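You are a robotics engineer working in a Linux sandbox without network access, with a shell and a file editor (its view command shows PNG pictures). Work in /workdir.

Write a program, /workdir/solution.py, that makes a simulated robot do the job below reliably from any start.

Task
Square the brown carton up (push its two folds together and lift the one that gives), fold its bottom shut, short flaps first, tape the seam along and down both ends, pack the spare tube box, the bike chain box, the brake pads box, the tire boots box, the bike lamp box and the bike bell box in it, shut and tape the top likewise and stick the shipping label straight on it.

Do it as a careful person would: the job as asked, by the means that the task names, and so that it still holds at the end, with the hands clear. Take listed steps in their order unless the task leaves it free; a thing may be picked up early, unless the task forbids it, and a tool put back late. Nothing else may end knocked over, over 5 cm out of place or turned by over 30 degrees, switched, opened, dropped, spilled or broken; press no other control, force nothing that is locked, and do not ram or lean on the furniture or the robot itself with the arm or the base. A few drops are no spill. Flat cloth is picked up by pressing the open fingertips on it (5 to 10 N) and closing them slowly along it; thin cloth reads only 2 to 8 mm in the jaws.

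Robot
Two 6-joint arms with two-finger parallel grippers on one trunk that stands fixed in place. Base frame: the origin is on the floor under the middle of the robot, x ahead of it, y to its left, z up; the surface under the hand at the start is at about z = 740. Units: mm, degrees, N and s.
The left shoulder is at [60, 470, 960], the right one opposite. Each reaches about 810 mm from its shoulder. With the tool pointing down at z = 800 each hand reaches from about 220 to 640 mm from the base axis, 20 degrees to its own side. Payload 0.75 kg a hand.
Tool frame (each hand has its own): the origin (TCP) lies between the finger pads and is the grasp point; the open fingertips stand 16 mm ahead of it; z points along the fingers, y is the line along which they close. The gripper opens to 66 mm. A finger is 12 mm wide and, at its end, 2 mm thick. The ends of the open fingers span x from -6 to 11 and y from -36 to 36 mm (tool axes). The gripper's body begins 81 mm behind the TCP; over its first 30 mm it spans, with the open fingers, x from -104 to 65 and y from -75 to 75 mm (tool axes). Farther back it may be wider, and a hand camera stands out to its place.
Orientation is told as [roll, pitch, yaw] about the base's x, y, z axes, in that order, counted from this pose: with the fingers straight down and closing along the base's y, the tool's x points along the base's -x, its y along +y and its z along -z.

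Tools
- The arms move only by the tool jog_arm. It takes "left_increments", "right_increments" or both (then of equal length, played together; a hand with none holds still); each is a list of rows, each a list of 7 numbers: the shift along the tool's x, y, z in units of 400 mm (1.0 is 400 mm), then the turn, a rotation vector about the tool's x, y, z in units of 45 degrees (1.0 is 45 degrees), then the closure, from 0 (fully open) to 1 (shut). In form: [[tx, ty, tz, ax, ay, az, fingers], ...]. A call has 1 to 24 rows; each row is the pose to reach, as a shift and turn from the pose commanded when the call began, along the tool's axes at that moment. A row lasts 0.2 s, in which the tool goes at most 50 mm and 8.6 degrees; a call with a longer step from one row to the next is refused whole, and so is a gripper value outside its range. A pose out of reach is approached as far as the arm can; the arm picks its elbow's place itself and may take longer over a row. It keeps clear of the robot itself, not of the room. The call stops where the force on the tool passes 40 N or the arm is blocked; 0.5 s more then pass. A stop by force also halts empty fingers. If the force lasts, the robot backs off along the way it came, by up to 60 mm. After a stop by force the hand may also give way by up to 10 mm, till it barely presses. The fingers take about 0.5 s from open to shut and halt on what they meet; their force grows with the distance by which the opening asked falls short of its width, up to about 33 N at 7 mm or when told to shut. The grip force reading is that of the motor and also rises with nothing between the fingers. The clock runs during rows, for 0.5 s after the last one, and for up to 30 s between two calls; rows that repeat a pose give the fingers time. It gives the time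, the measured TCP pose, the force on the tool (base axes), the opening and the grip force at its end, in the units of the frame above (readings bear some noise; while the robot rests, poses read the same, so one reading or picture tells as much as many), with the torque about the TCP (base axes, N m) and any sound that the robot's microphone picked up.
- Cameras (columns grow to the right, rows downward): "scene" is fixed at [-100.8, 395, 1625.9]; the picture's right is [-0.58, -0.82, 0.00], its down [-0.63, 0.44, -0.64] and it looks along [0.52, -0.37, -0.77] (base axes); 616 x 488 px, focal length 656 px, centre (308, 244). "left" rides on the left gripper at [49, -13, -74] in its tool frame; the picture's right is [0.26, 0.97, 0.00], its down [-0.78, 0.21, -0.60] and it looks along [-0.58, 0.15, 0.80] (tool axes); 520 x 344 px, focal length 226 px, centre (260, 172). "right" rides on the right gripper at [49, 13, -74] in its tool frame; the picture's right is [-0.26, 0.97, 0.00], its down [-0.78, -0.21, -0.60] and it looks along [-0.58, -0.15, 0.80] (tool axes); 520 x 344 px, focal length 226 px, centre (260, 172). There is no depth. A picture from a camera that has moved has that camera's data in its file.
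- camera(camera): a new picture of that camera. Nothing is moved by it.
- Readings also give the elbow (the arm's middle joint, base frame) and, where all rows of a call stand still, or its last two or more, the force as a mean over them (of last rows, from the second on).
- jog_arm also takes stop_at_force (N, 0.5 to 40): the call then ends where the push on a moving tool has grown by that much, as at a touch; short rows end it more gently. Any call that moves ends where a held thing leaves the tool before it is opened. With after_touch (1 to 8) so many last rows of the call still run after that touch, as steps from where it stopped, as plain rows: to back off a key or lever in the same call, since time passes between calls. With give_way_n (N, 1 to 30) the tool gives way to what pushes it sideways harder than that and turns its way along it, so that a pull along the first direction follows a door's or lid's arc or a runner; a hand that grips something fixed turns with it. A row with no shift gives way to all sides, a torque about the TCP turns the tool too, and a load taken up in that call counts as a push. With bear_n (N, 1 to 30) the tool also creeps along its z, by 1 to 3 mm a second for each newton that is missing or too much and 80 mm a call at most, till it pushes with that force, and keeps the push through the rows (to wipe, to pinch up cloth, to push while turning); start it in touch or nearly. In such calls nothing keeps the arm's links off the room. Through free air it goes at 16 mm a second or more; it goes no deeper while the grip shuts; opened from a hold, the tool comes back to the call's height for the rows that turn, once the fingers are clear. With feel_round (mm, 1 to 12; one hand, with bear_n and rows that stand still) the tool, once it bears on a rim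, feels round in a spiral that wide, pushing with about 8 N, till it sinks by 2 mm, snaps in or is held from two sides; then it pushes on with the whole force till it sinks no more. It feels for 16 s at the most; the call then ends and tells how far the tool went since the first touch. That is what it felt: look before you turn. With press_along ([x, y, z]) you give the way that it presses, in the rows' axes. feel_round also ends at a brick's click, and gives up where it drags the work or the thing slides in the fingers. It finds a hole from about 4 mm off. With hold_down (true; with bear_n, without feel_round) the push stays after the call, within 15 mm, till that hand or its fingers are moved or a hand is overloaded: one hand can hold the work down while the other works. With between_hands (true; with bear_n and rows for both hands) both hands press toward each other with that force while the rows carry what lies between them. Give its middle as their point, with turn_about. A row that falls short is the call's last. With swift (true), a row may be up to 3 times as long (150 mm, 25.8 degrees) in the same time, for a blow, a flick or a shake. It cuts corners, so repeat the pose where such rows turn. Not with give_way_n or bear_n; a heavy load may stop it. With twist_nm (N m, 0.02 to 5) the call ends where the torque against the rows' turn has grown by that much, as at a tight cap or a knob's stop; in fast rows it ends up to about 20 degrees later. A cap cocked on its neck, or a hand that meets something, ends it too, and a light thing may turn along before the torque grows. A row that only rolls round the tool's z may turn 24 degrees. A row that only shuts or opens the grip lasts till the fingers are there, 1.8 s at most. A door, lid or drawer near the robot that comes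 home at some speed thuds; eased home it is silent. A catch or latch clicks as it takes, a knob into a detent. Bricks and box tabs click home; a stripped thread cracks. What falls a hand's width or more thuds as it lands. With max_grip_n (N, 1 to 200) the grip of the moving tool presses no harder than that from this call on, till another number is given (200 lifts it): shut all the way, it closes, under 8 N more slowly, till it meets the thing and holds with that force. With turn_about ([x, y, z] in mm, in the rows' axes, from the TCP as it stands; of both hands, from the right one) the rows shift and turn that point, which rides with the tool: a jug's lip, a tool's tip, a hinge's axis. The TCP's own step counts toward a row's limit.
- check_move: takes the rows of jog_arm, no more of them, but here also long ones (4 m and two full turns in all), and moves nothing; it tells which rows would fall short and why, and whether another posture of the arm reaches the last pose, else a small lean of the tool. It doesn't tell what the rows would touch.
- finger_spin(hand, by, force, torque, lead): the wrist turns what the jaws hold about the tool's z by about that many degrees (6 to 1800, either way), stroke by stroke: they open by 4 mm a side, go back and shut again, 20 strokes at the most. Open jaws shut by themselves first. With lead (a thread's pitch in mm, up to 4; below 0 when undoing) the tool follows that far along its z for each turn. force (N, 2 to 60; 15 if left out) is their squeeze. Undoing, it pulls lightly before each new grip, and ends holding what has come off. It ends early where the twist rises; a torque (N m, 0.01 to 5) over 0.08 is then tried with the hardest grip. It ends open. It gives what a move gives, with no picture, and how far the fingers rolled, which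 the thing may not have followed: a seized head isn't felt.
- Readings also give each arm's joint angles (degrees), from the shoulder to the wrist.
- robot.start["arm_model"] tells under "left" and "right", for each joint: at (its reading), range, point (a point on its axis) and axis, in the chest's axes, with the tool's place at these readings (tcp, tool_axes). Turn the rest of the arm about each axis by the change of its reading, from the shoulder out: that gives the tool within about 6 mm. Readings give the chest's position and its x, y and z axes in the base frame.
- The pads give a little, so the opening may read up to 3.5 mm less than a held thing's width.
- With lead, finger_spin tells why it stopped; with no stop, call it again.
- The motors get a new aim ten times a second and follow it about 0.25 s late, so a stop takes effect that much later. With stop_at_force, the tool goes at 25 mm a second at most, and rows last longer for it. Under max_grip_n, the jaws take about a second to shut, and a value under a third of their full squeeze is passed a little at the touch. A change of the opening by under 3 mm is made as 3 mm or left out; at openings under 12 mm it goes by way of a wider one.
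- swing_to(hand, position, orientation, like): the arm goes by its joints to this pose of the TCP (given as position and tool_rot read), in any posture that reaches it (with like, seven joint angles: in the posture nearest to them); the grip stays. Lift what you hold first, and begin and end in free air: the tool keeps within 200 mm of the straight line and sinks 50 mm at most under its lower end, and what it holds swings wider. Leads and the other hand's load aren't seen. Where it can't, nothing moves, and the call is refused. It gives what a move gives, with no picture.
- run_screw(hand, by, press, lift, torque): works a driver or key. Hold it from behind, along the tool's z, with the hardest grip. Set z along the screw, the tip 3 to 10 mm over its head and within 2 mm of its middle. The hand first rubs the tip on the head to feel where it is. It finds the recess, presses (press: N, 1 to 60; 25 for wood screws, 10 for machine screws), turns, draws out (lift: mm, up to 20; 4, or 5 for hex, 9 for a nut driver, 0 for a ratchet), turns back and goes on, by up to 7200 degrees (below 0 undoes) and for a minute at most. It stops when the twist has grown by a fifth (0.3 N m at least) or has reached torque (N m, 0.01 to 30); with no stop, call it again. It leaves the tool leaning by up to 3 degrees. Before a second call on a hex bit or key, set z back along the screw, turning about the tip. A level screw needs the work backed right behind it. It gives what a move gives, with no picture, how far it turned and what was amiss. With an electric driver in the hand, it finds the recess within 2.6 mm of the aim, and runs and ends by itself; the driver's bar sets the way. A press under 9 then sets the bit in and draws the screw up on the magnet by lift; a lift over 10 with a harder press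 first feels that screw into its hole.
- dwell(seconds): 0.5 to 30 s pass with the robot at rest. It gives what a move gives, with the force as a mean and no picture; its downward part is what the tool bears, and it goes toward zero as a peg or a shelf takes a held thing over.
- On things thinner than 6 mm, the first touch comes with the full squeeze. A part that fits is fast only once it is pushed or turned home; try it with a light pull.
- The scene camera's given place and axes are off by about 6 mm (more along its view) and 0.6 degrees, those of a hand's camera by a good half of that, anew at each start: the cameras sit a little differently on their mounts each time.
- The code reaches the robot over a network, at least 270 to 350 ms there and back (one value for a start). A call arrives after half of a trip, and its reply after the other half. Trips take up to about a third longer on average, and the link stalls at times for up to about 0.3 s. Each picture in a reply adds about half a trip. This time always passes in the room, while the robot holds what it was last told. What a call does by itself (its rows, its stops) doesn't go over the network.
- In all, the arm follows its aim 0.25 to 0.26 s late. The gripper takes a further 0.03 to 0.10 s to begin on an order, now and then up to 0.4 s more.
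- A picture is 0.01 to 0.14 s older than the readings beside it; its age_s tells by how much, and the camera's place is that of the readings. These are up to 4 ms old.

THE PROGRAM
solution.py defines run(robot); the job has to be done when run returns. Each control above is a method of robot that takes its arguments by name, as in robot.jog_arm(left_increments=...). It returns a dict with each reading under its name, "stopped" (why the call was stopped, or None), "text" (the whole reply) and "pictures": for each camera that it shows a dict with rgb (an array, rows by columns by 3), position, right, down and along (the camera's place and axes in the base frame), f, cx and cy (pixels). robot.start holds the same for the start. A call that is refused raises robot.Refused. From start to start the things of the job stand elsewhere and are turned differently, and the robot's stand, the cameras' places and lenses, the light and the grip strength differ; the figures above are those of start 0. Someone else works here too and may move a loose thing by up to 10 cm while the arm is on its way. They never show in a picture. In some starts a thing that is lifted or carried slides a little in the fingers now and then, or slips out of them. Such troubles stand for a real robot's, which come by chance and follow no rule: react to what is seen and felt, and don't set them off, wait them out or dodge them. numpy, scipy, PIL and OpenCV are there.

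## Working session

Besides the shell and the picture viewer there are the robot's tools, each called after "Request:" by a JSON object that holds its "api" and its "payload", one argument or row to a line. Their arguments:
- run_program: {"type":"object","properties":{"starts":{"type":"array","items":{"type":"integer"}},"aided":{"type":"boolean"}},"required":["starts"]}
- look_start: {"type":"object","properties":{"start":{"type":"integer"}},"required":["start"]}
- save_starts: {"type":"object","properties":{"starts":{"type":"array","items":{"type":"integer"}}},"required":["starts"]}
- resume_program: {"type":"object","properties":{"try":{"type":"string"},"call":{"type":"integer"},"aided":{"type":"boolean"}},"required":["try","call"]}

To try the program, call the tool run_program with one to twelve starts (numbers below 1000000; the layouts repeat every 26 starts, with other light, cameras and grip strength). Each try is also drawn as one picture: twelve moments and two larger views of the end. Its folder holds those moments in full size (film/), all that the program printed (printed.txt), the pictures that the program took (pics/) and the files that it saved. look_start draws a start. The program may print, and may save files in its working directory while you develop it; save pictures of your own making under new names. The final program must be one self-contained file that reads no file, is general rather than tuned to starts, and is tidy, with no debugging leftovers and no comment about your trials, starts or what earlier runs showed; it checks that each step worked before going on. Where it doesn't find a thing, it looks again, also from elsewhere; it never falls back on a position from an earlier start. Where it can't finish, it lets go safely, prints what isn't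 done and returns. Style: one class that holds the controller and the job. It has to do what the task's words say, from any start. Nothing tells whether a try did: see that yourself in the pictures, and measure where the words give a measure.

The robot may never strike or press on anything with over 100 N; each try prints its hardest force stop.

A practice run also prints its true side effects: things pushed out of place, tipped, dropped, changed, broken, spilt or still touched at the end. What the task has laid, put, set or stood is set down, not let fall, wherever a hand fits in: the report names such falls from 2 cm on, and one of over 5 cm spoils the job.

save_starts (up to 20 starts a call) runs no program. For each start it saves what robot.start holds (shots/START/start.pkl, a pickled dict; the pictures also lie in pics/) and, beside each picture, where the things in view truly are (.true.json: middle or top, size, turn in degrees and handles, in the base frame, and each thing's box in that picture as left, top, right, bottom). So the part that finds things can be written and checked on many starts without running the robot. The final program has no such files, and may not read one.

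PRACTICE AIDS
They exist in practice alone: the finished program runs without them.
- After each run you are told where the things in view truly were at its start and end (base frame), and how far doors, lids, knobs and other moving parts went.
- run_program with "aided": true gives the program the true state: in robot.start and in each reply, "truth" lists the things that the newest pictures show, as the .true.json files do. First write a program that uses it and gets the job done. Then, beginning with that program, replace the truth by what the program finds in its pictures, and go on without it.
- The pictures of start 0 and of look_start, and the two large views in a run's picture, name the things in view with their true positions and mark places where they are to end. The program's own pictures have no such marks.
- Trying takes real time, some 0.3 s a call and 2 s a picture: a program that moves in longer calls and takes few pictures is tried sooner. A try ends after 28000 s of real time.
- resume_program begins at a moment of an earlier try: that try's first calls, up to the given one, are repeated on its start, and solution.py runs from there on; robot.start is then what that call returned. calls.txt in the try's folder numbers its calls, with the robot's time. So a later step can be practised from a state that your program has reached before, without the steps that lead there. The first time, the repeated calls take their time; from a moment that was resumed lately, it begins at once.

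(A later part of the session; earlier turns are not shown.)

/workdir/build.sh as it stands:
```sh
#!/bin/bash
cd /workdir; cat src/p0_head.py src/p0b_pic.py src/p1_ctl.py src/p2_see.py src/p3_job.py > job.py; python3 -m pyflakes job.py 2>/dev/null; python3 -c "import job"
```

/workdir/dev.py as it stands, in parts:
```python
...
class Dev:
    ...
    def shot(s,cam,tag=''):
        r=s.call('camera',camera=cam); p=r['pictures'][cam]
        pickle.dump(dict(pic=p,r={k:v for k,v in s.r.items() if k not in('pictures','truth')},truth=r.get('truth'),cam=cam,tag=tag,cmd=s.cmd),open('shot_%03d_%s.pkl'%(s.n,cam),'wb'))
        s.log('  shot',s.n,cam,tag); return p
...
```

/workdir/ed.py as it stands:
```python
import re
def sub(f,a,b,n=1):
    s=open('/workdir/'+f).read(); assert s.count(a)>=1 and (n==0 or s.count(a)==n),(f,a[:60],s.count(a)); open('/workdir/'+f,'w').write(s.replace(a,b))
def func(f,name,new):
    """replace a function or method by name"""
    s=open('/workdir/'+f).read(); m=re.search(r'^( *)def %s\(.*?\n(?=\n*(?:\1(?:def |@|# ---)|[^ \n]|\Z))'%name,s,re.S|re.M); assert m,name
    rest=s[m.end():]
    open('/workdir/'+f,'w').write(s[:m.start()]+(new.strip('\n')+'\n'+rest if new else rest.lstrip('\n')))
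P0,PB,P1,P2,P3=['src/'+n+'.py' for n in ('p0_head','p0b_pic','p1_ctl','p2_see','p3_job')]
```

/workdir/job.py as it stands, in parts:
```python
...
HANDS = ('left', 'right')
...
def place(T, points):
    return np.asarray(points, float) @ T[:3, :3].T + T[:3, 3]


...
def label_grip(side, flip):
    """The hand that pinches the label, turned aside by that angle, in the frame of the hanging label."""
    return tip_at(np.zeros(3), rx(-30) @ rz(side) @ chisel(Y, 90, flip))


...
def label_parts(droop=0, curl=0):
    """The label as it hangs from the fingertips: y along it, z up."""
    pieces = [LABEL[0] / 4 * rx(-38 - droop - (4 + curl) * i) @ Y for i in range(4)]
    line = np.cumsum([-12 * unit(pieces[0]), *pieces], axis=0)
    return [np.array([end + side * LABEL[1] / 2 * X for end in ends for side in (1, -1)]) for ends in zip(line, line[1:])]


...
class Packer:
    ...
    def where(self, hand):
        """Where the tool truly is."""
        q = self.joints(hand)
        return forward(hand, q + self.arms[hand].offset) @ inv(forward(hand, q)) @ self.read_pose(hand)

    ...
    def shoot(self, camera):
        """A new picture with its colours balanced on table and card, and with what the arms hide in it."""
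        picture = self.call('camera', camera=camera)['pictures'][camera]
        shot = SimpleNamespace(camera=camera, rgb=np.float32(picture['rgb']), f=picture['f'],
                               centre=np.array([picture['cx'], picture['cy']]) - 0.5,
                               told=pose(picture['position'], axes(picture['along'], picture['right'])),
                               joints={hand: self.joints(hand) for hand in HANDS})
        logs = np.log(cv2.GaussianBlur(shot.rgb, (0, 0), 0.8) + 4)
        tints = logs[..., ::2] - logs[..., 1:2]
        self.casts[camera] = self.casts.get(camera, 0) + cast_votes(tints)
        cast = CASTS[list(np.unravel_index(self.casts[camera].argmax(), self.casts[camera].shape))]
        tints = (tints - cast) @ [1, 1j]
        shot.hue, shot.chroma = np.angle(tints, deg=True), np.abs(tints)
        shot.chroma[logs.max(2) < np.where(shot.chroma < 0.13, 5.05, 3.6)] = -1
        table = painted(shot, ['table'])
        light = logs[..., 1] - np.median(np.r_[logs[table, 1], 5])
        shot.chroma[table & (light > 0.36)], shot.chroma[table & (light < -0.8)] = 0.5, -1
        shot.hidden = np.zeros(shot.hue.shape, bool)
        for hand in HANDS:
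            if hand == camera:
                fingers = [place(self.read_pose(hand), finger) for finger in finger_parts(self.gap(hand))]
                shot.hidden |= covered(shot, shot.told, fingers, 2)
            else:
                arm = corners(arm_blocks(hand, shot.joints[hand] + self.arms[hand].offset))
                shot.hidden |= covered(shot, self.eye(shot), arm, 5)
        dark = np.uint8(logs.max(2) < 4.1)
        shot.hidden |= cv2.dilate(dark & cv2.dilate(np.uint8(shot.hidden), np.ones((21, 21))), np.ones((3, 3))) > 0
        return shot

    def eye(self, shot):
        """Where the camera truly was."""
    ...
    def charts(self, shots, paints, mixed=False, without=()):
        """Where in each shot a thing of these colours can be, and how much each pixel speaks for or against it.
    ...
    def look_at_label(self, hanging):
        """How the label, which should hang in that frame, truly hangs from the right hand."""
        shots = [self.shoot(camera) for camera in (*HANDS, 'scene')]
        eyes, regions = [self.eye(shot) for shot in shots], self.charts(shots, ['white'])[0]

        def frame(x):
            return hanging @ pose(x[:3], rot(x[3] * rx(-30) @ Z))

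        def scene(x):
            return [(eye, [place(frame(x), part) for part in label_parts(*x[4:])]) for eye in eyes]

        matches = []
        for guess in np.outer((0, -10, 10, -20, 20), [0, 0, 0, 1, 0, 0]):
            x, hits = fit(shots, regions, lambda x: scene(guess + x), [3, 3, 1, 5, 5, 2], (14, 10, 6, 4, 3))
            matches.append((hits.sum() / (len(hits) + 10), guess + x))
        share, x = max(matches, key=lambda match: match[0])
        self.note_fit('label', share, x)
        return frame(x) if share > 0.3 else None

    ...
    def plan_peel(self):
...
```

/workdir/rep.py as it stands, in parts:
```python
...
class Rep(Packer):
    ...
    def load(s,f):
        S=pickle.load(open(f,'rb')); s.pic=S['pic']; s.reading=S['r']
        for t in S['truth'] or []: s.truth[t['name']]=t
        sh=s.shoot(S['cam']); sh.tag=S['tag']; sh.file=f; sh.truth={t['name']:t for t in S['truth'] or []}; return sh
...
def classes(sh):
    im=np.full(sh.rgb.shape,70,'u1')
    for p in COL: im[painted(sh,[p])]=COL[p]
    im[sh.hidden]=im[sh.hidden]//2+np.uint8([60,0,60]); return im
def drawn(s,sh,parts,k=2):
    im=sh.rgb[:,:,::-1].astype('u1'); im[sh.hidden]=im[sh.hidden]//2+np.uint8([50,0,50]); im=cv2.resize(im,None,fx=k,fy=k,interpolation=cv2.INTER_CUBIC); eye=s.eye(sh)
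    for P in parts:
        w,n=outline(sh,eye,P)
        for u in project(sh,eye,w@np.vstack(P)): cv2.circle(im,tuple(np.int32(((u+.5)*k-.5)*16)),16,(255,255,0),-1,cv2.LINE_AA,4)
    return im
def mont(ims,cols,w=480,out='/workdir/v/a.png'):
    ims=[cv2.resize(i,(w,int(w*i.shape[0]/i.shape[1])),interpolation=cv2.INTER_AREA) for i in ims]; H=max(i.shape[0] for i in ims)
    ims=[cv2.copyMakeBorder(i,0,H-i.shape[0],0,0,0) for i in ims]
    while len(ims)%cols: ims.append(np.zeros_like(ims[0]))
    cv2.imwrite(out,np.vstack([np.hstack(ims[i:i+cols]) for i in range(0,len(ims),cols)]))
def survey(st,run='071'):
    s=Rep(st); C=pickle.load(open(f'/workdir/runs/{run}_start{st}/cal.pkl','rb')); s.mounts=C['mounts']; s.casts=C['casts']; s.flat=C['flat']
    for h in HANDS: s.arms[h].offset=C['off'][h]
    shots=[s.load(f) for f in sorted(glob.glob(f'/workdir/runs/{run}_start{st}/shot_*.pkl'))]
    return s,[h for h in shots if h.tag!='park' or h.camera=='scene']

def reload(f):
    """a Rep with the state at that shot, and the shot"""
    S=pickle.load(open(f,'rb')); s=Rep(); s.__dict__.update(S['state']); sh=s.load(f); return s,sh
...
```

```bash
cd /workdir && cat rep.py | head -60; cat t23.py | head -40; grep -n "def label_parts" -A14 src/p0b_pic.py | head -30
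```

```text
# offline replay of pickled shots
import glob,time,sys
from devjob import *
class Rep(Packer):
    def __init__(s,st=21):
        class R: Refused=KeyError; start=pickle.load(open('/workdir/shots/%d/start.pkl'%(st%26),'rb'))
        Packer.__init__(s,R); s.truth={}
    def call(s,name,**k): return {'pictures':{k['camera']:s.pic}}
    fits=[]
    def note_fit(s,a,share,x): s.fits.append((a,round(float(share),2)))
    def load(s,f):
        S=pickle.load(open(f,'rb')); s.pic=S['pic']; s.reading=S['r']
        for t in S['truth'] or []: s.truth[t['name']]=t
        sh=s.shoot(S['cam']); sh.tag=S['tag']; sh.file=f; sh.truth={t['name']:t for t in S['truth'] or []}; return sh
COL={'table':(0,90,0),'card':(60,110,160),'orange':(0,140,255),'red':(0,0,255),'yellow':(0,255,255),'green':(0,255,0),'blue':(255,0,0),'purple':(255,0,160),'white':(255,255,255)}
def classes(sh):
    im=np.full(sh.rgb.shape,70,'u1')
    for p in COL: im[painted(sh,[p])]=COL[p]
    im[sh.hidden]=im[sh.hidden]//2+np.uint8([60,0,60]); return im
def drawn(s,sh,parts,k=2):
    im=sh.rgb[:,:,::-1].astype('u1'); im[sh.hidden]=im[sh.hidden]//2+np.uint8([50,0,50]); im=cv2.resize(im,None,fx=k,fy=k,interpolation=cv2.INTER_CUBIC); eye=s.eye(sh)
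    for P in parts:
        w,n=outline(sh,eye,P)
        for u in project(sh,eye,w@np.vstack(P)): cv2.circle(im,tuple(np.int32(((u+.5)*k-.5)*16)),16,(255,255,0),-1,cv2.LINE_AA,4)
    return im
def mont(ims,cols,w=480,out='/workdir/v/a.png'):
    ims=[cv2.resize(i,(w,int(w*i.shape[0]/i.shape[1])),interpolation=cv2.INTER_AREA) for i in ims]; H=max(i.shape[0] for i in ims)
    ims=[cv2.copyMakeBorder(i,0,H-i.shape[0],0,0,0) for i in ims]
    while len(ims)%cols: ims.append(np.zeros_like(ims[0]))
    cv2.imwrite(out,np.vstack([np.hstack(ims[i:i+cols]) for i in range(0,len(ims),cols)]))
def survey(st,run='071'):
    s=Rep(st); C=pickle.load(open(f'/workdir/runs/{run}_start{st}/cal.pkl','rb')); s.mounts=C['mounts']; s.casts=C['casts']; s.flat=C['flat']
    for h in HANDS: s.arms[h].offset=C['off'][h]
    shots=[s.load(f) for f in sorted(glob.glob(f'/workdir/runs/{run}_start{st}/shot_*.pkl'))]
    return s,[h for h in shots if h.tag!='park' or h.camera=='scene']

def reload(f):
    """a Rep with the state at that shot, and the shot"""
    S=pickle.load(open(f,'rb')); s=Rep(); s.__dict__.update(S['state']); sh=s.load(f); return s,sh
def files(run,tag='',cam=''):
    return [f for f in sorted(glob.glob(f'/workdir/runs/{run}*/shot_*{cam}.pkl')) if tag in pickle.load(open(f,'rb'))['tag']]
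from rep import *
def triples(run):
    F=sorted(glob.glob(f'/workdir/runs/{run}/shot_*.pkl')); n=lambda f:int(f.split('shot_')[1][:4])
    for i in range(len(F)-2):
        if F[i].endswith('left.pkl') and F[i+2].endswith('scene.pkl') and n(F[i+2])==n(F[i])+2: yield n(F[i]),F[i:i+3]
if __name__=='__main__':
 for run in sys.argv[1:]:
  print(run)
  for n,F in triples(run):
    s,a=reload(F[0]); shots=[a,s.load(F[1]),s.load(F[2])]
    if s.carton is None: continue
    s.doubt=None; t=time.time(); s.flaps=np.repeat([s.short,s.long],2)*1.; was=s.flaps
    if s.done[-1]=='room':
        s.set_flat(shift(s.flat,-70*s.flat[:3,1]),90); r=s.see_flat(shots); print(n,'sleeve',r,s.fits[-1],'%.1f'%s.opened,place(s.flat,[-50.5,-80*cos_sin(s.opened)[0],83]),'%.1fs'%(time.time()-t)); t=time.time(); s.things.pop('flat')
    r=s.see_carton(shots)
    if np.abs(s.flaps-was).max()>9 or not r or s.done[-1]=='room': print(n,s.done[-1],r,s.fits[-1],s.carton[:3,3],was,s.flaps,Dev.angles(s),'%.1fs'%(time.time()-t))
33:def label_parts(droop=0, curl=0):
34-    """The label as it hangs from the fingertips: y along it, z up."""
35-    pieces = [LABEL[0] / 4 * rx(-38 - droop - (4 + curl) * i) @ Y for i in range(4)]
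36-    line = np.cumsum([-12 * unit(pieces[0]), *pieces], axis=0)
37-    return [np.array([end + side * LABEL[1] / 2 * X for end in ends for side in (1, -1)]) for ends in zip(line, line[1:])]
38-
39-
40-def gun_parts(end=-153):
41-    """The gun's roll, its handle as far as `end`, and the roll's hub."""
42-    ring = np.array([rz(angle)[:, 0] for angle in range(0, 360, 15)])
43-    roll = np.vstack([[35.5, 10, z] + 54.5 * ring for z in (-25, 25)])
44-    handle = [[x, -16.5 + y * wide, z * high] for x in (end, -25) for y in (1, -1) for z in (1, -1)
45-              for wide, high in ((11, 13), (8, 16))]
46-    return [roll, np.array(handle), [35.5, 10, 25] + 36.7 * ring]
47-
```

```bash
cd /workdir && cat > t24.py <<'E'
from rep import *
ims=[]
for run,ns in (('073_start2',(968,969)),('073_start1',(1001,1002))):
    F=[glob.glob(f'runs/{run}/shot_{n:04d}_*.pkl')[0] for n in ns]
    s,a=reload(F[0]); shots=[a,s.load(F[1])]
    print([h.tag for h in shots], s.truth.get('shipping label'))
    s.flaps=np.array([100,100,90,90.])
    s.things['label']=[]
    try: key=s.plan_peel().key
    except Exception as e: print(e); key=(35,0,1)
    print(key)
    it=iter(shots+[shots[0]]); s.shoot=lambda c: next(it)
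    H=s.where('right')@inv(label_grip(*key[1:]))
    s.note_fit=lambda a,sh,x: (print(a,sh,x), setattr(s,'x',x))
    r=s.look_at_label(H)
    del s.shoot
    r=H if r is None else r
    ims+=[drawn(s,h,[place(r,p) for p in label_parts(*s.x[4:])]) for h in shots]
mont(ims,2,700)
E
python3 t24.py 2>&1 | cut -c1-300 | head -20
```

```text
/workdir/job.py:500: RuntimeWarning: invalid value encountered in divide
  cones.append(planes / norm(planes, axis=1, keepdims=True))
['over', 'over'] {'name': 'shipping label', 'centre': [365.0, -145.0, 926.0], 'size': [76.0, 114.0, 0.0], 'yaw': 50.0, 'tilt': 42, 'foot_top_z': [890.0, 962.0]}
(35, 0, 1)
label 0.6333333333333333 [ 1.6  6.7  0.6  3.5 -1.8  1.1]
Traceback (most recent call last):
  File "/workdir/t24.py", line 18, in <module>
    ims+=[drawn(s,h,[place(r,p) for p in label_parts(*s.x[4:])]) for h in shots]
          ~~~~~^^^^^^^^^^^^^^^^^^^^^^^^^^^^^^^^^^^^^^^^^^^^^^^^^
  File "/workdir/rep.py", line 23, in drawn
    w,n=outline(sh,eye,P)
        ~~~~~~~^^^^^^^^^^
  File "/workdir/job.py", line 498, in outline
    hull = first + cv2.convexHull(view[first:first + len(part)], returnPoints=False)[:, 0]
                   ~~~~~~~~~~~~~~~~~~~~~~~~~~~~~~~~~~~~~~~~~~~~~~~~~~~~~~~~~~~~~~~~~^^^^^^
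TypeError: 'NoneType' object is not subscriptable
```

View /workdir/v/a.png

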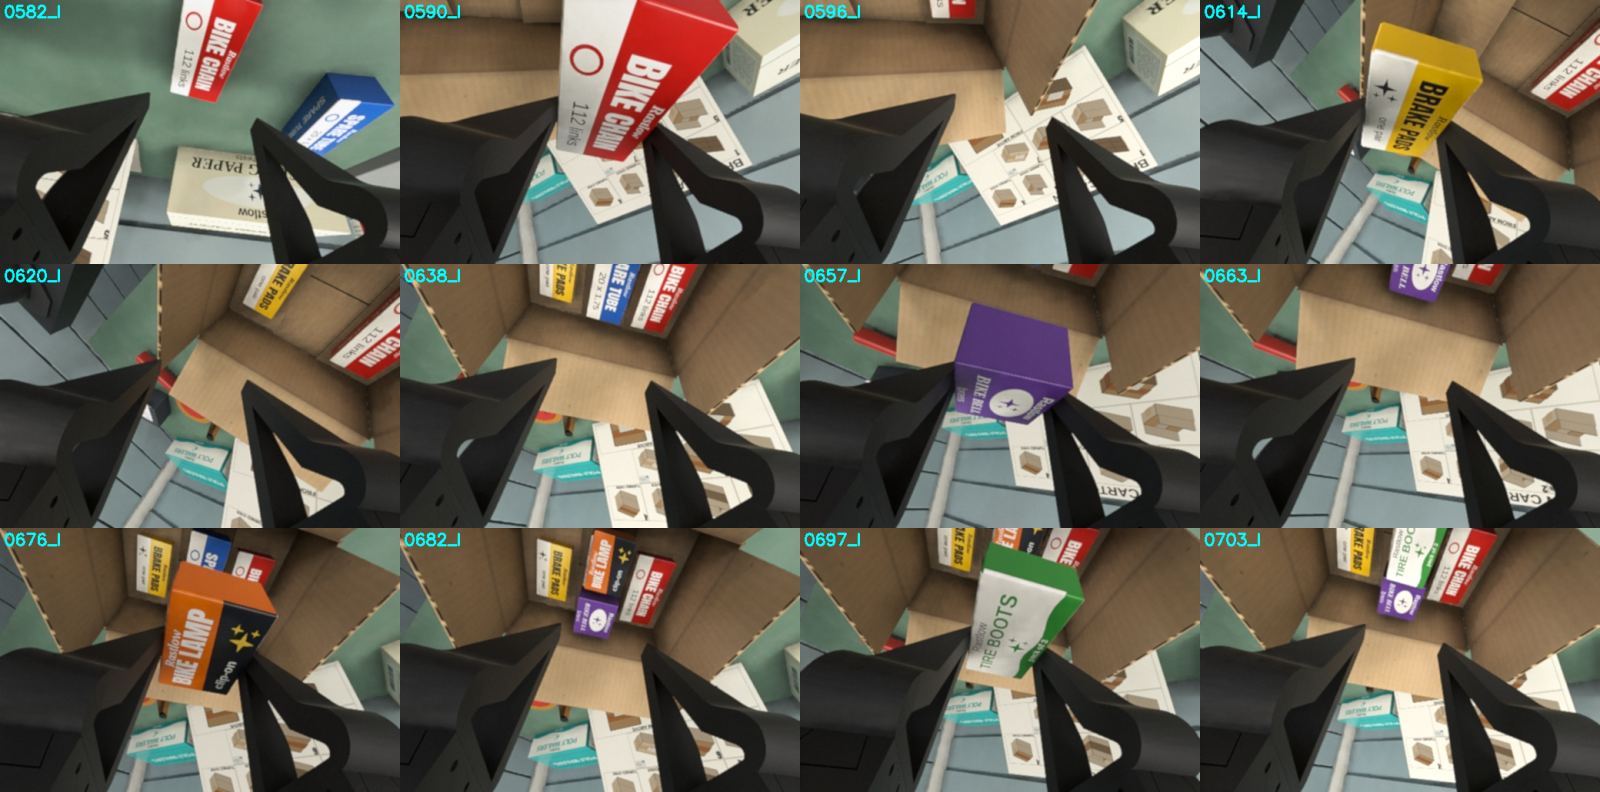

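```bash
cd /workdir && cat src/p0b_pic.py | head -200
```

```text
# ----------------------------------------------------------------------------------------------------- pictures

def corners(blocks):
    """Blocks as convex parts, each given by its corners."""
    return [place(T, half * list(itertools.product((-1, 1), repeat=3))) for T, half in blocks]


def flat_parts():
    """The flat carton about the middle of its lowest wall, with the bottom flaps toward -x."""
    parts = []
    for (a, b), (low, high), reach in (((115, -115), (2, 2), 131.3), ((115, -45), (6, 11.8), 127.5),
                                       ((-45, -275), (11.8, 11.8), 131.3), ((-115, -275), (2, 8.8), 127.5)):
        for x, inset in ((WALL / 2, -0.5), (reach, 3)):
            parts.append(np.array([[side * x, y, z + face] for side in (1, -1) for face in (1.5, -1.5)
                                   for y, z in ((a - inset, low), (b + inset, high))]))
    return parts


def sleeve_parts(opened):
    """The carton in the same frame, once its walls are opened by that angle."""
    c, s = cos_sin(opened)
    boards = [(0, 3), (0, -3), (3 * s, 3 * c), (-3 * s, -3 * c)]
    return [np.array([[x, y - c * up + dy, 3.4 + s * up + dz]
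                      for x, y, up, (dy, dz) in itertools.product((130, -130), (115, -115), (0, 160), boards)])]


def carton_parts(carton, depth, angles):
    """The walls as a solid, and the upper flaps at these angles."""
    flaps = [flap_block(carton, out, angle) for out, angle in zip(SIDES, angles)]
    return corners([block(carton, [0, 0, -depth / 2], [2 * HALF_W, 2 * HALF_L, depth])] + flaps)


def label_parts(droop=0, curl=0):
    """The label as it hangs from the fingertips: y along it, z up."""
    pieces = [LABEL[0] / 4 * rx(-38 - droop - (4 + curl) * i) @ Y for i in range(4)]
    line = np.cumsum([-12 * unit(pieces[0]), *pieces], axis=0)
    return [np.array([end + side * LABEL[1] / 2 * X for end in ends for side in (1, -1)]) for ends in zip(line, line[1:])]


def gun_parts(end=-153):
    """The gun's roll, its handle as far as `end`, and the roll's hub."""
    ring = np.array([rz(angle)[:, 0] for angle in range(0, 360, 15)])
    roll = np.vstack([[35.5, 10, z] + 54.5 * ring for z in (-25, 25)])
    handle = [[x, -16.5 + y * wide, z * high] for x in (end, -25) for y in (1, -1) for z in (1, -1)
              for wide, high in ((11, 13), (8, 16))]
    return [roll, np.array(handle), [35.5, 10, 25] + 36.7 * ring]


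def moved(T, x):
    """A level pose, shifted by x[0] and x[1] and turned by x[2]."""
    return T @ pose([x[0], x[1], 0], rz(x[2]))


def project(shot, eye, points):
    """The points' pixels; far outside the picture for those behind the camera."""
    local = (points - eye[:3, 3]) @ eye[:3, :3]
    return local[..., :2] / np.maximum(local[..., 2:], 0.01) * shot.f + shot.centre


def pick(picture, pixels, outside=0):
    columns, rows = np.moveaxis(np.rint(np.clip(pixels, -1, picture.shape[::-1])).astype(int), -1, 0)
    return np.pad(picture, (0, 1), constant_values=outside)[rows, columns]


def cast_votes(tints):
    """For each colour cast, how well it explains a picture that shows both table and card."""
    bins = np.r_[CASTS, CASTS[-1] + 0.01] - 0.005
    counts = [np.histogram2d(*(tints[::2, ::2].reshape(-1, 2) - known).T, bins)[0] for known in (TABLE_TINT, CARD_TINT)]
    return np.sqrt(np.prod([cv2.GaussianBlur(count, (0, 0), 1.5) for count in counts], axis=0))


def painted(shot, paints):
    return np.any([(np.abs(wrap(shot.hue - hue)) < spread) & (least < shot.chroma) & (shot.chroma < most)
                   for hue, spread, least, most in map(PAINTS.get, paints)], axis=0)


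def covered(shot, eye, parts, margin=2):
    """The pixels on which these convex parts lie."""
    mask = np.zeros(shot.rgb.shape[:2], np.uint8)
    for part in parts:
        if ((part - eye[:3, 3]) @ eye[:3, 2]).min() < 10:
            part = np.linspace(part[:, None], part, 12).reshape(-1, 3)
            part = part[(part - eye[:3, 3]) @ eye[:3, 2] > 10]
        if len(part):
            cv2.fillConvexPoly(mask, cv2.convexHull(project(shot, eye, part).astype(np.int32)), 1)
    return cv2.dilate(mask, np.ones((2 * margin + 1,) * 2)) > 0


def outline(shot, eye, parts):
    """The visible points of the parts' outline, as weights on all their corners, and its normals in the picture."""
    rays = np.vstack(parts) - eye[:3, 3]
    view = rays @ axes(rays.mean(0), eye[:3, 0] + 0.01)
    view = np.float32(view[:, :2] / view[:, 2:])
    cones, weights, normals, first, single = [], [], [], 0, np.eye(len(rays))
    for part in parts:
        hull = first + cv2.convexHull(view[first:first + len(part)], returnPoints=False)[:, 0]
        planes = np.cross(rays[np.roll(hull, -1)], rays[hull])
        cones.append(planes / norm(planes, axis=1, keepdims=True))
        for a, b, plane in zip(hull, np.roll(hull, -1), cones[-1]):
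            n = min(round(norm(view[a] - view[b]) * shot.f / 4), 20)
            weights += [single[a] + (single[b] - single[a]) * (k + 0.5) / n for k in range(n)]
            normals += [plane] * n
        first += len(part)
    weights, normals = np.reshape(weights, (-1, len(rays))), np.reshape(normals, (-1, 3))
    points = weights @ rays
    visible = ~pick(shot.hidden, project(shot, eye, points + eye[:3, 3]), True)
    for pixels, cone in itertools.product((0.3, 3), cones):
        beyond = points + normals * norm(points, axis=1, keepdims=True) * pixels / shot.f
        visible &= (beyond @ cone.T).max(1) > 0
    normals = normals[visible] @ eye[:3, :2]
    return weights[visible], normals / norm(normals, axis=1, keepdims=True)


def edges(shot, inside, pixels, normals, reach):
    """How far along each normal the region `inside` ends, to a fraction of a pixel; nan if not within reach."""
    steps = np.arange(-reach - 5, reach + 5.1, 0.5)
    lines = np.float32(pixels[:, None] + normals[:, None] * steps[:, None])
    member = np.where(pick(shot.hidden, lines, True), np.nan, pick(inside, lines))
    drop = correlate1d(member, np.r_[[1] * 6, [0] * 5, [-1] * 6] / 6, mode='constant', cval=np.nan)
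    drop = np.nan_to_num(drop) * (np.abs(steps) <= reach)
    drop = np.minimum(drop, correlate1d(drop, np.ones(7) / 7) + 0.2)
    rough = steps[(drop - 0.15 * np.abs(steps) / max(reach, 8)).argmax(1)]
    colours = cv2.remap(shot.rgb, lines, None, cv2.INTER_CUBIC)
    change = norm(correlate1d(colours, [-1, -1, 0, 1, 1], axis=1), axis=2) * np.exp(-(steps - rough[:, None]) ** 2 / 18)
    peak = change * (np.abs(steps - steps[change.argmax(1), None]) < 1.6)
    peak = np.maximum(peak - 0.5 * peak.max(1, keepdims=True), 1e-9)
    return np.where(drop.max(1) > 0.7, peak @ steps / peak.sum(1), np.nan)


def fit(shots, regions, scene, spread, reaches):
    """Lays a model's outline on the regions' edges. For each shot, scene(x) gives the camera's pose and the parts.

    Gives x, which is drawn toward 0 by its spread, and for each point of the outline whether an edge lies on it.
    """
    x = np.zeros(len(spread))
    for reach in reaches:
        marks, missed = [], 0
        for i, (shot, inside, (eye, parts)) in enumerate(zip(shots, regions, scene(x))):
            weights, normals = outline(shot, eye, parts)
            if len(weights):
                pixels = project(shot, eye, weights @ np.vstack(parts))
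                off = edges(shot, inside, pixels, normals, reach)
                found = ~np.isnan(off)
                marks.append((i, weights[found], normals[found], ((pixels * normals).sum(1) + off)[found]))
                missed += (~found).sum()

        def errors(x):
            eyes, parts = zip(*scene(x))
            return np.concatenate([[]] + [(project(shots[i], eyes[i], weights @ np.vstack(parts[i])) * normals).sum(1) - at
                                          for i, weights, normals, at in marks])

        start = errors(x)
        slopes = np.array([errors(x + step) - start for step in 0.01 * np.eye(len(x))]).T / 0.01
        prior, step = np.diag(1 / np.square(spread)), np.zeros(len(x))
        for scale in np.geomspace(reach, reach / 6, 8):
            weighted = slopes.T / (1 + ((start + slopes @ step) / scale) ** 2)
            step = -np.linalg.solve(weighted @ slopes + prior, weighted @ start + prior @ x)
        x = x + step
    return x, np.r_[np.abs(errors(x)) < 1.3, np.zeros(missed)]


def search(shots, eyes, charts, parts, height, near=None):
    """The level pose at this height where the parts lie on the charts' highest values and their surroundings don't."""
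    chance = np.random.default_rng(0)
    inner = np.vstack([chance.dirichlet([1.6 / len(part)] * len(part), 90 // len(parts)) @ part for part in parts])
    low, high = np.vstack(parts).min(0), np.vstack(parts).max(0)
    ring = shell((low[0] - 8, high[0] + 8), (low[1] - 8, high[1] + 8), (-99, 99), (high - low).max() / 8)[:, :2]
    ring = np.unique(ring[((ring < low[:2] - 7) | (ring > high[:2] + 7)).any(1)], axis=0)
    points = np.vstack([inner, np.insert(ring, 2, high[2], axis=1)])
    weights = np.r_[np.full(len(inner), 1 / len(inner)), np.full(len(ring), -0.5 / len(ring))]
    seeds = []
    for shot, eye, chart in zip(shots, eyes, charts):
        rays = np.insert((np.argwhere(chart > 0)[:, ::-1] - shot.centre) / shot.f, 2, 1, axis=1) @ eye[:3, :3].T
        rays = rays[rays[:, 2] < -0.2]
        seeds.append(eye[:2, 3] + rays[:, :2] / rays[:, 2:] * (height + (low[2] + high[2]) / 2 - eye[2, 3]))
    seeds = np.vstack(seeds)
    seeds = seeds[(np.abs(seeds - [520, 0]) < [350, 640]).all(1)]
    if near is not None:
        seeds = seeds[norm(seeds - near[:2, 3], axis=1) < 130 + norm(high - low) / 2]
    if len(seeds) < 20:
        return None
    yaws = chance.uniform(-180, 180, 2500)
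    spots = chance.choice(seeds, len(yaws)) @ [1, 1j]
    spots -= chance.choice(inner[:, :2], len(yaws)) @ [1, 1j] * np.exp(1j * np.radians(yaws))
    tries = np.c_[spots.real, spots.imag, yaws]
    for scatter in (0.1, 0.06, 0.03, 0.015, 0.01):
        flat = (tries[:, :2] @ [1, 1j])[:, None] + np.outer(np.exp(1j * np.radians(tries[:, 2])), points[:, :2] @ [1, 1j])
        cloud = np.stack(np.broadcast_arrays(flat.real, flat.imag, height + points[:, 2]), axis=-1)
        score = sum(pick(chart, project(shot, eye, cloud)) @ weights for shot, eye, chart in zip(shots, eyes, charts))
        best = tries[np.argsort(-score)[:30]]
        noise = chance.normal(0, scatter, (600, 3)) * [norm(high - low), norm(high - low), 150]
        tries = np.vstack([best, np.repeat(best, 20, axis=0) + noise])
    return pose([*best[0, :2], height], rz(best[0, 2]))
```

```bash
cd /workdir && sed -i 's/drawn(s,h,\[place(r,p) for p in label_parts(\*s.x\[4:\])\])/drawn(s,h,[[place(r,p) for p in label_parts(*s.x[4:])]])/' t24.py && sed -i 's/^    del s.shoot/    del s.shoot; print("yaw seen",yaw_of(r),"prior",yaw_of(H),"frame",yaw_of(s.frame))/' t24.py && python3 t24.py 2>&1 | cut -c1-300 | head -20
```

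```text
['over', 'over'] {'name': 'shipping label', 'centre': [365.0, -145.0, 926.0], 'size': [76.0, 114.0, 0.0], 'yaw': 50.0, 'tilt': 42, 'foot_top_z': [890.0, 962.0]}
(35, 0, 1)
label 0.6333333333333333 [ 1.6  6.7  0.6  3.5 -1.8  1.1]
yaw seen 50.53226639033002 prior 47.468967414505315 frame 0.21422796597839505
['over', 'over'] {'name': 'shipping label', 'centre': [367.0, -125.0, 924.0], 'size': [76.0, 114.0, 0.0], 'yaw': 41.0, 'tilt': 43, 'foot_top_z': [887.0, 961.0]}
(25, 0, -1)
label 0.15730337078651685 [-2.6  1.7 -0.1 -2.9 -0.7 -0.2]
Traceback (most recent call last):
  File "/workdir/t24.py", line 16, in <module>
    del s.shoot; print("yaw seen",yaw_of(r),"prior",yaw_of(H),"frame",yaw_of(s.frame))
                                  ~~~~~~^^^
  File "/workdir/job.py", line 171, in yaw_of
    return math.degrees(math.atan2(T[1, 0], T[0, 0]))
                                   ~^^^^^^
TypeError: 'NoneType' object is not subscriptable
```

View /workdir/v/a.png

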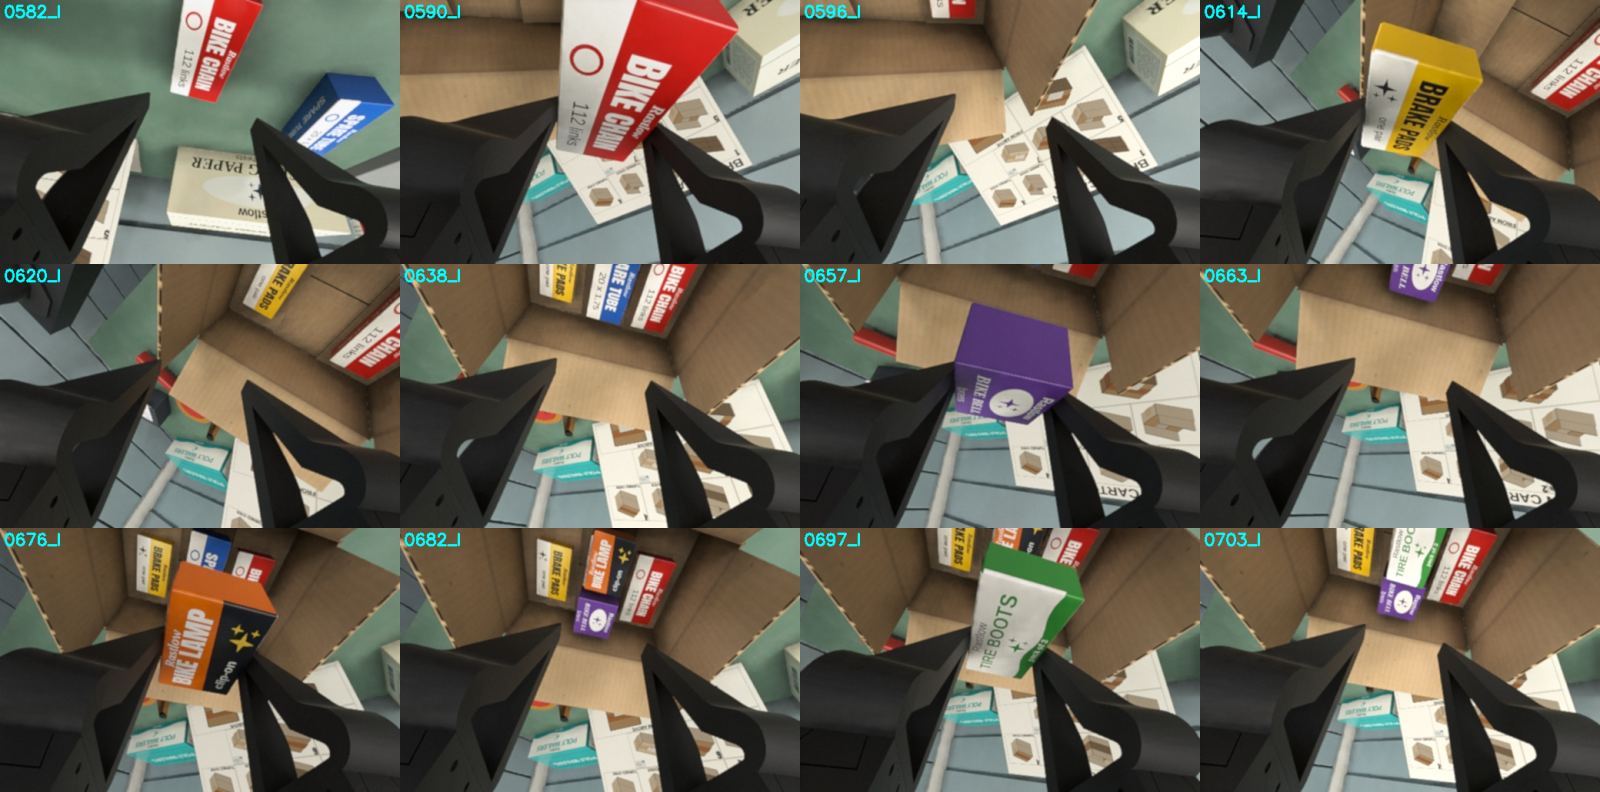

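```bash
cd /workdir && sed -i 's/^    H=s.where.*/    H=max((s.where("right")@inv(label_grip(key[1],f)) for f in (1,-1)),key=lambda T:T[2,2])/; s/yaw_of(r),/r is not None and yaw_of(r),/' t24.py && python3 t24.py 2>&1 | cut -c1-300 | head -20
```

```text
['over', 'over'] {'name': 'shipping label', 'centre': [365.0, -145.0, 926.0], 'size': [76.0, 114.0, 0.0], 'yaw': 50.0, 'tilt': 42, 'foot_top_z': [890.0, 962.0]}
(35, 0, 1)
label 0.6333333333333333 [ 1.6  6.7  0.6  3.5 -1.8  1.1]
yaw seen 50.53226639033002 prior 47.468967414505315 frame 0.21422796597839505
['over', 'over'] {'name': 'shipping label', 'centre': [367.0, -125.0, 924.0], 'size': [76.0, 114.0, 0.0], 'yaw': 41.0, 'tilt': 43, 'foot_top_z': [887.0, 961.0]}
(25, 0, -1)
label 0.15730337078651685 [-2.6  1.7 -0.1 -2.9 -0.7 -0.2]
yaw seen False prior 43.54339522236413 frame 0.8585826460352186
```

View /workdir/v/a.png

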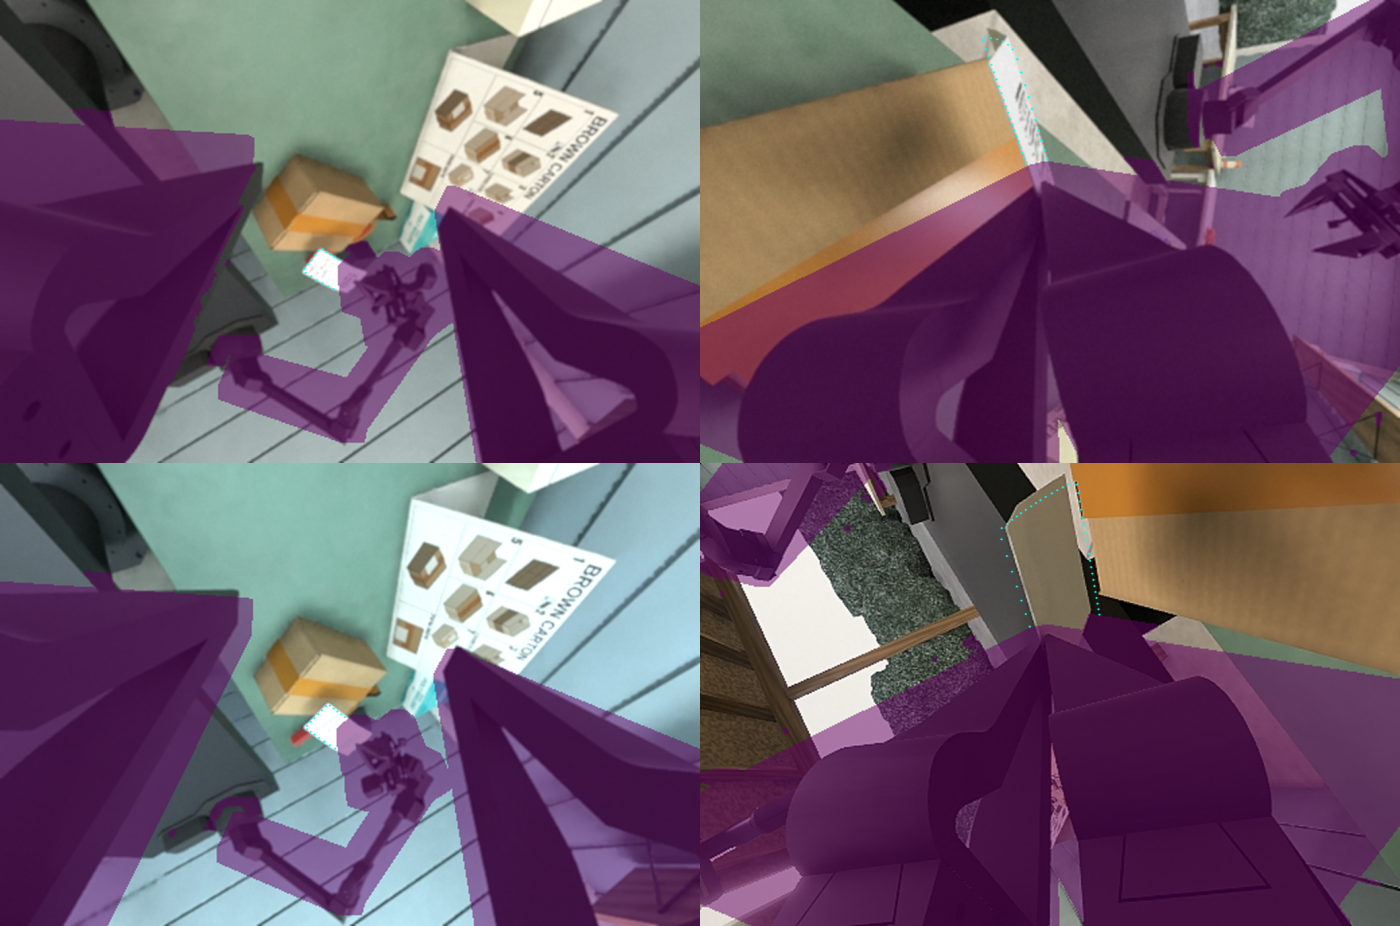

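```bash
cd /workdir && python3 - <<'E'
from ed import *
sub(P2,"""        shots = [self.shoot(camera) for camera in (*HANDS, 'scene')]
        eyes, regions = [self.eye(shot) for shot in shots], self.charts(shots, ['white'])[0]""","""        shots = [self.shoot('left'), self.shoot('scene')]
        eyes, regions = [self.eye(shot) for shot in shots], self.charts(shots, ['white'])[0]""")
E
./build.sh; sed -i 's/it=iter(shots+\[shots\[0\]\])/it=iter([shots[0]]*2)/' t24.py; python3 t24.py 2>&1 | cut -c1-200 | head
```

```text
['over', 'over'] {'name': 'shipping label', 'centre': [365.0, -145.0, 926.0], 'size': [76.0, 114.0, 0.0], 'yaw': 50.0, 'tilt': 42, 'foot_top_z': [890.0, 962.0]}
(35, 0, 1)
label 0.7619047619047619 [-1.2  3.7 -0.3  4.3  0.2  0.1]
yaw seen 51.175990345053386 prior 47.468967414505315 frame 0.21422796597839505
['over', 'over'] {'name': 'shipping label', 'centre': [367.0, -125.0, 924.0], 'size': [76.0, 114.0, 0.0], 'yaw': 41.0, 'tilt': 43, 'foot_top_z': [887.0, 961.0]}
(25, 0, -1)
label 0.21739130434782608 [-1.7  2.6 -0.2  1.8  0.4  0.3]
yaw seen False prior 43.54339522236413 frame 0.8585826460352186
```

```bash
cd /workdir && cat > t25.py <<'E'
from rep import *
f=glob.glob('runs/073_start1/shot_1001_*.pkl')[0]
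s,a=reload(f)
c=s.casts['left']; print(CASTS[list(np.unravel_index(c.argmax(),c.shape))])
print(a.rgb[195,238:246],a.chroma[195,238:246],a.hue[195,238:246])
for r in sorted(glob.glob('runs/07[13]_*/cal.pkl'))+sorted(glob.glob('runs/073_*/survey.pkl')):
    C=pickle.load(open(r,'rb'))['casts']; print(r.split('/')[1],*['%.2f'%norm(CASTS[list(np.unravel_index(c.argmax(),c.shape))]) for c in C.values()],end=' | ')
mont([a.rgb[:,:,::-1].astype('u1'),classes(a)],2,700)
E
python3 t25.py 2>&1 | cut -c1-1500 | head -20
```

```text
[-0.1  0.1]
[[254. 255. 255.]
 [246. 253. 252.]
 [247. 254. 254.]
 [249. 255. 255.]
 [253. 255. 255.]
 [254. 255. 255.]
 [255. 255. 255.]
 [255. 255. 255.]] [0.1 0.1 0.1 0.1 0.1 0.1 0.1 0.1] [-33.2 -35.6 -36.1 -34.8 -33.  -31.3 -30.7 -30.6]
071_start12 0.02 0.01 0.03 | 071_start20 0.01 0.08 0.02 | 071_start21 0.00 0.02 0.01 | 071_start3 0.01 0.02 0.02 | 071_start5 0.04 0.02 0.03 | 071_start7 0.03 0.04 0.04 | 071_start8 0.00 0.01 0.03 | 071_start9 0.02 0.02 0.01 | 073_start0 0.04 0.01 0.02 | 073_start1 0.14 0.05 0.02 | 073_start2 0.01 0.03 0.03 | 073_start21 0.02 0.01 0.00 | 073_start7 0.03 0.04 0.03 | 073_start8 0.00 0.03 0.00 | 
```

View /workdir/v/a.png

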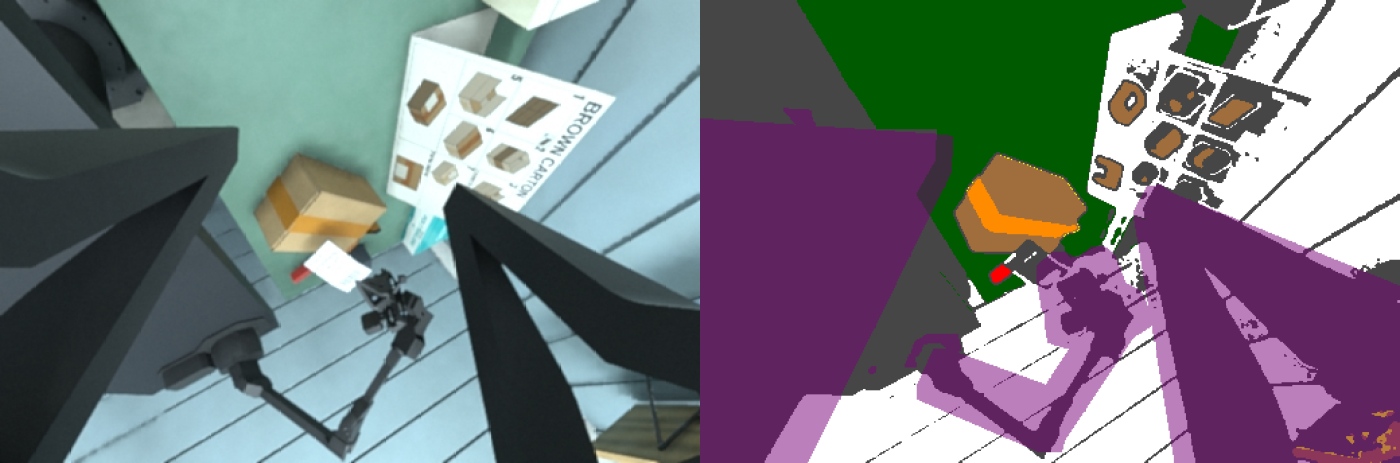

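```bash
cd /workdir && python3 - <<'E'
from ed import *
sub(P2,"""        shot.hue, shot.chroma = np.angle(tints, deg=True), np.abs(tints)
""","""        shot.hue, shot.chroma = np.angle(tints, deg=True), np.abs(tints) * (logs.min(2) < 5.47)
""")
E
./build.sh; python3 t24.py 2>&1 | cut -c1-200 | head; echo '{"tries":3}' > cfg.json
```

```text
['over', 'over'] {'name': 'shipping label', 'centre': [365.0, -145.0, 926.0], 'size': [76.0, 114.0, 0.0], 'yaw': 50.0, 'tilt': 42, 'foot_top_z': [890.0, 962.0]}
(35, 0, 1)
label 0.19047619047619047 [-0.8  0.5  0.  10.   0.4  0.4]
yaw seen False prior 47.468967414505315 frame 0.21422796597839505
['over', 'over'] {'name': 'shipping label', 'centre': [367.0, -125.0, 924.0], 'size': [76.0, 114.0, 0.0], 'yaw': 41.0, 'tilt': 43, 'foot_top_z': [887.0, 961.0]}
(25, 0, -1)
label 0.05263157894736842 [ -0.2  -2.6   0.7  24.  -24.7  -6.2]
yaw seen False prior 43.54339522236413 frame 0.8585826460352186
```

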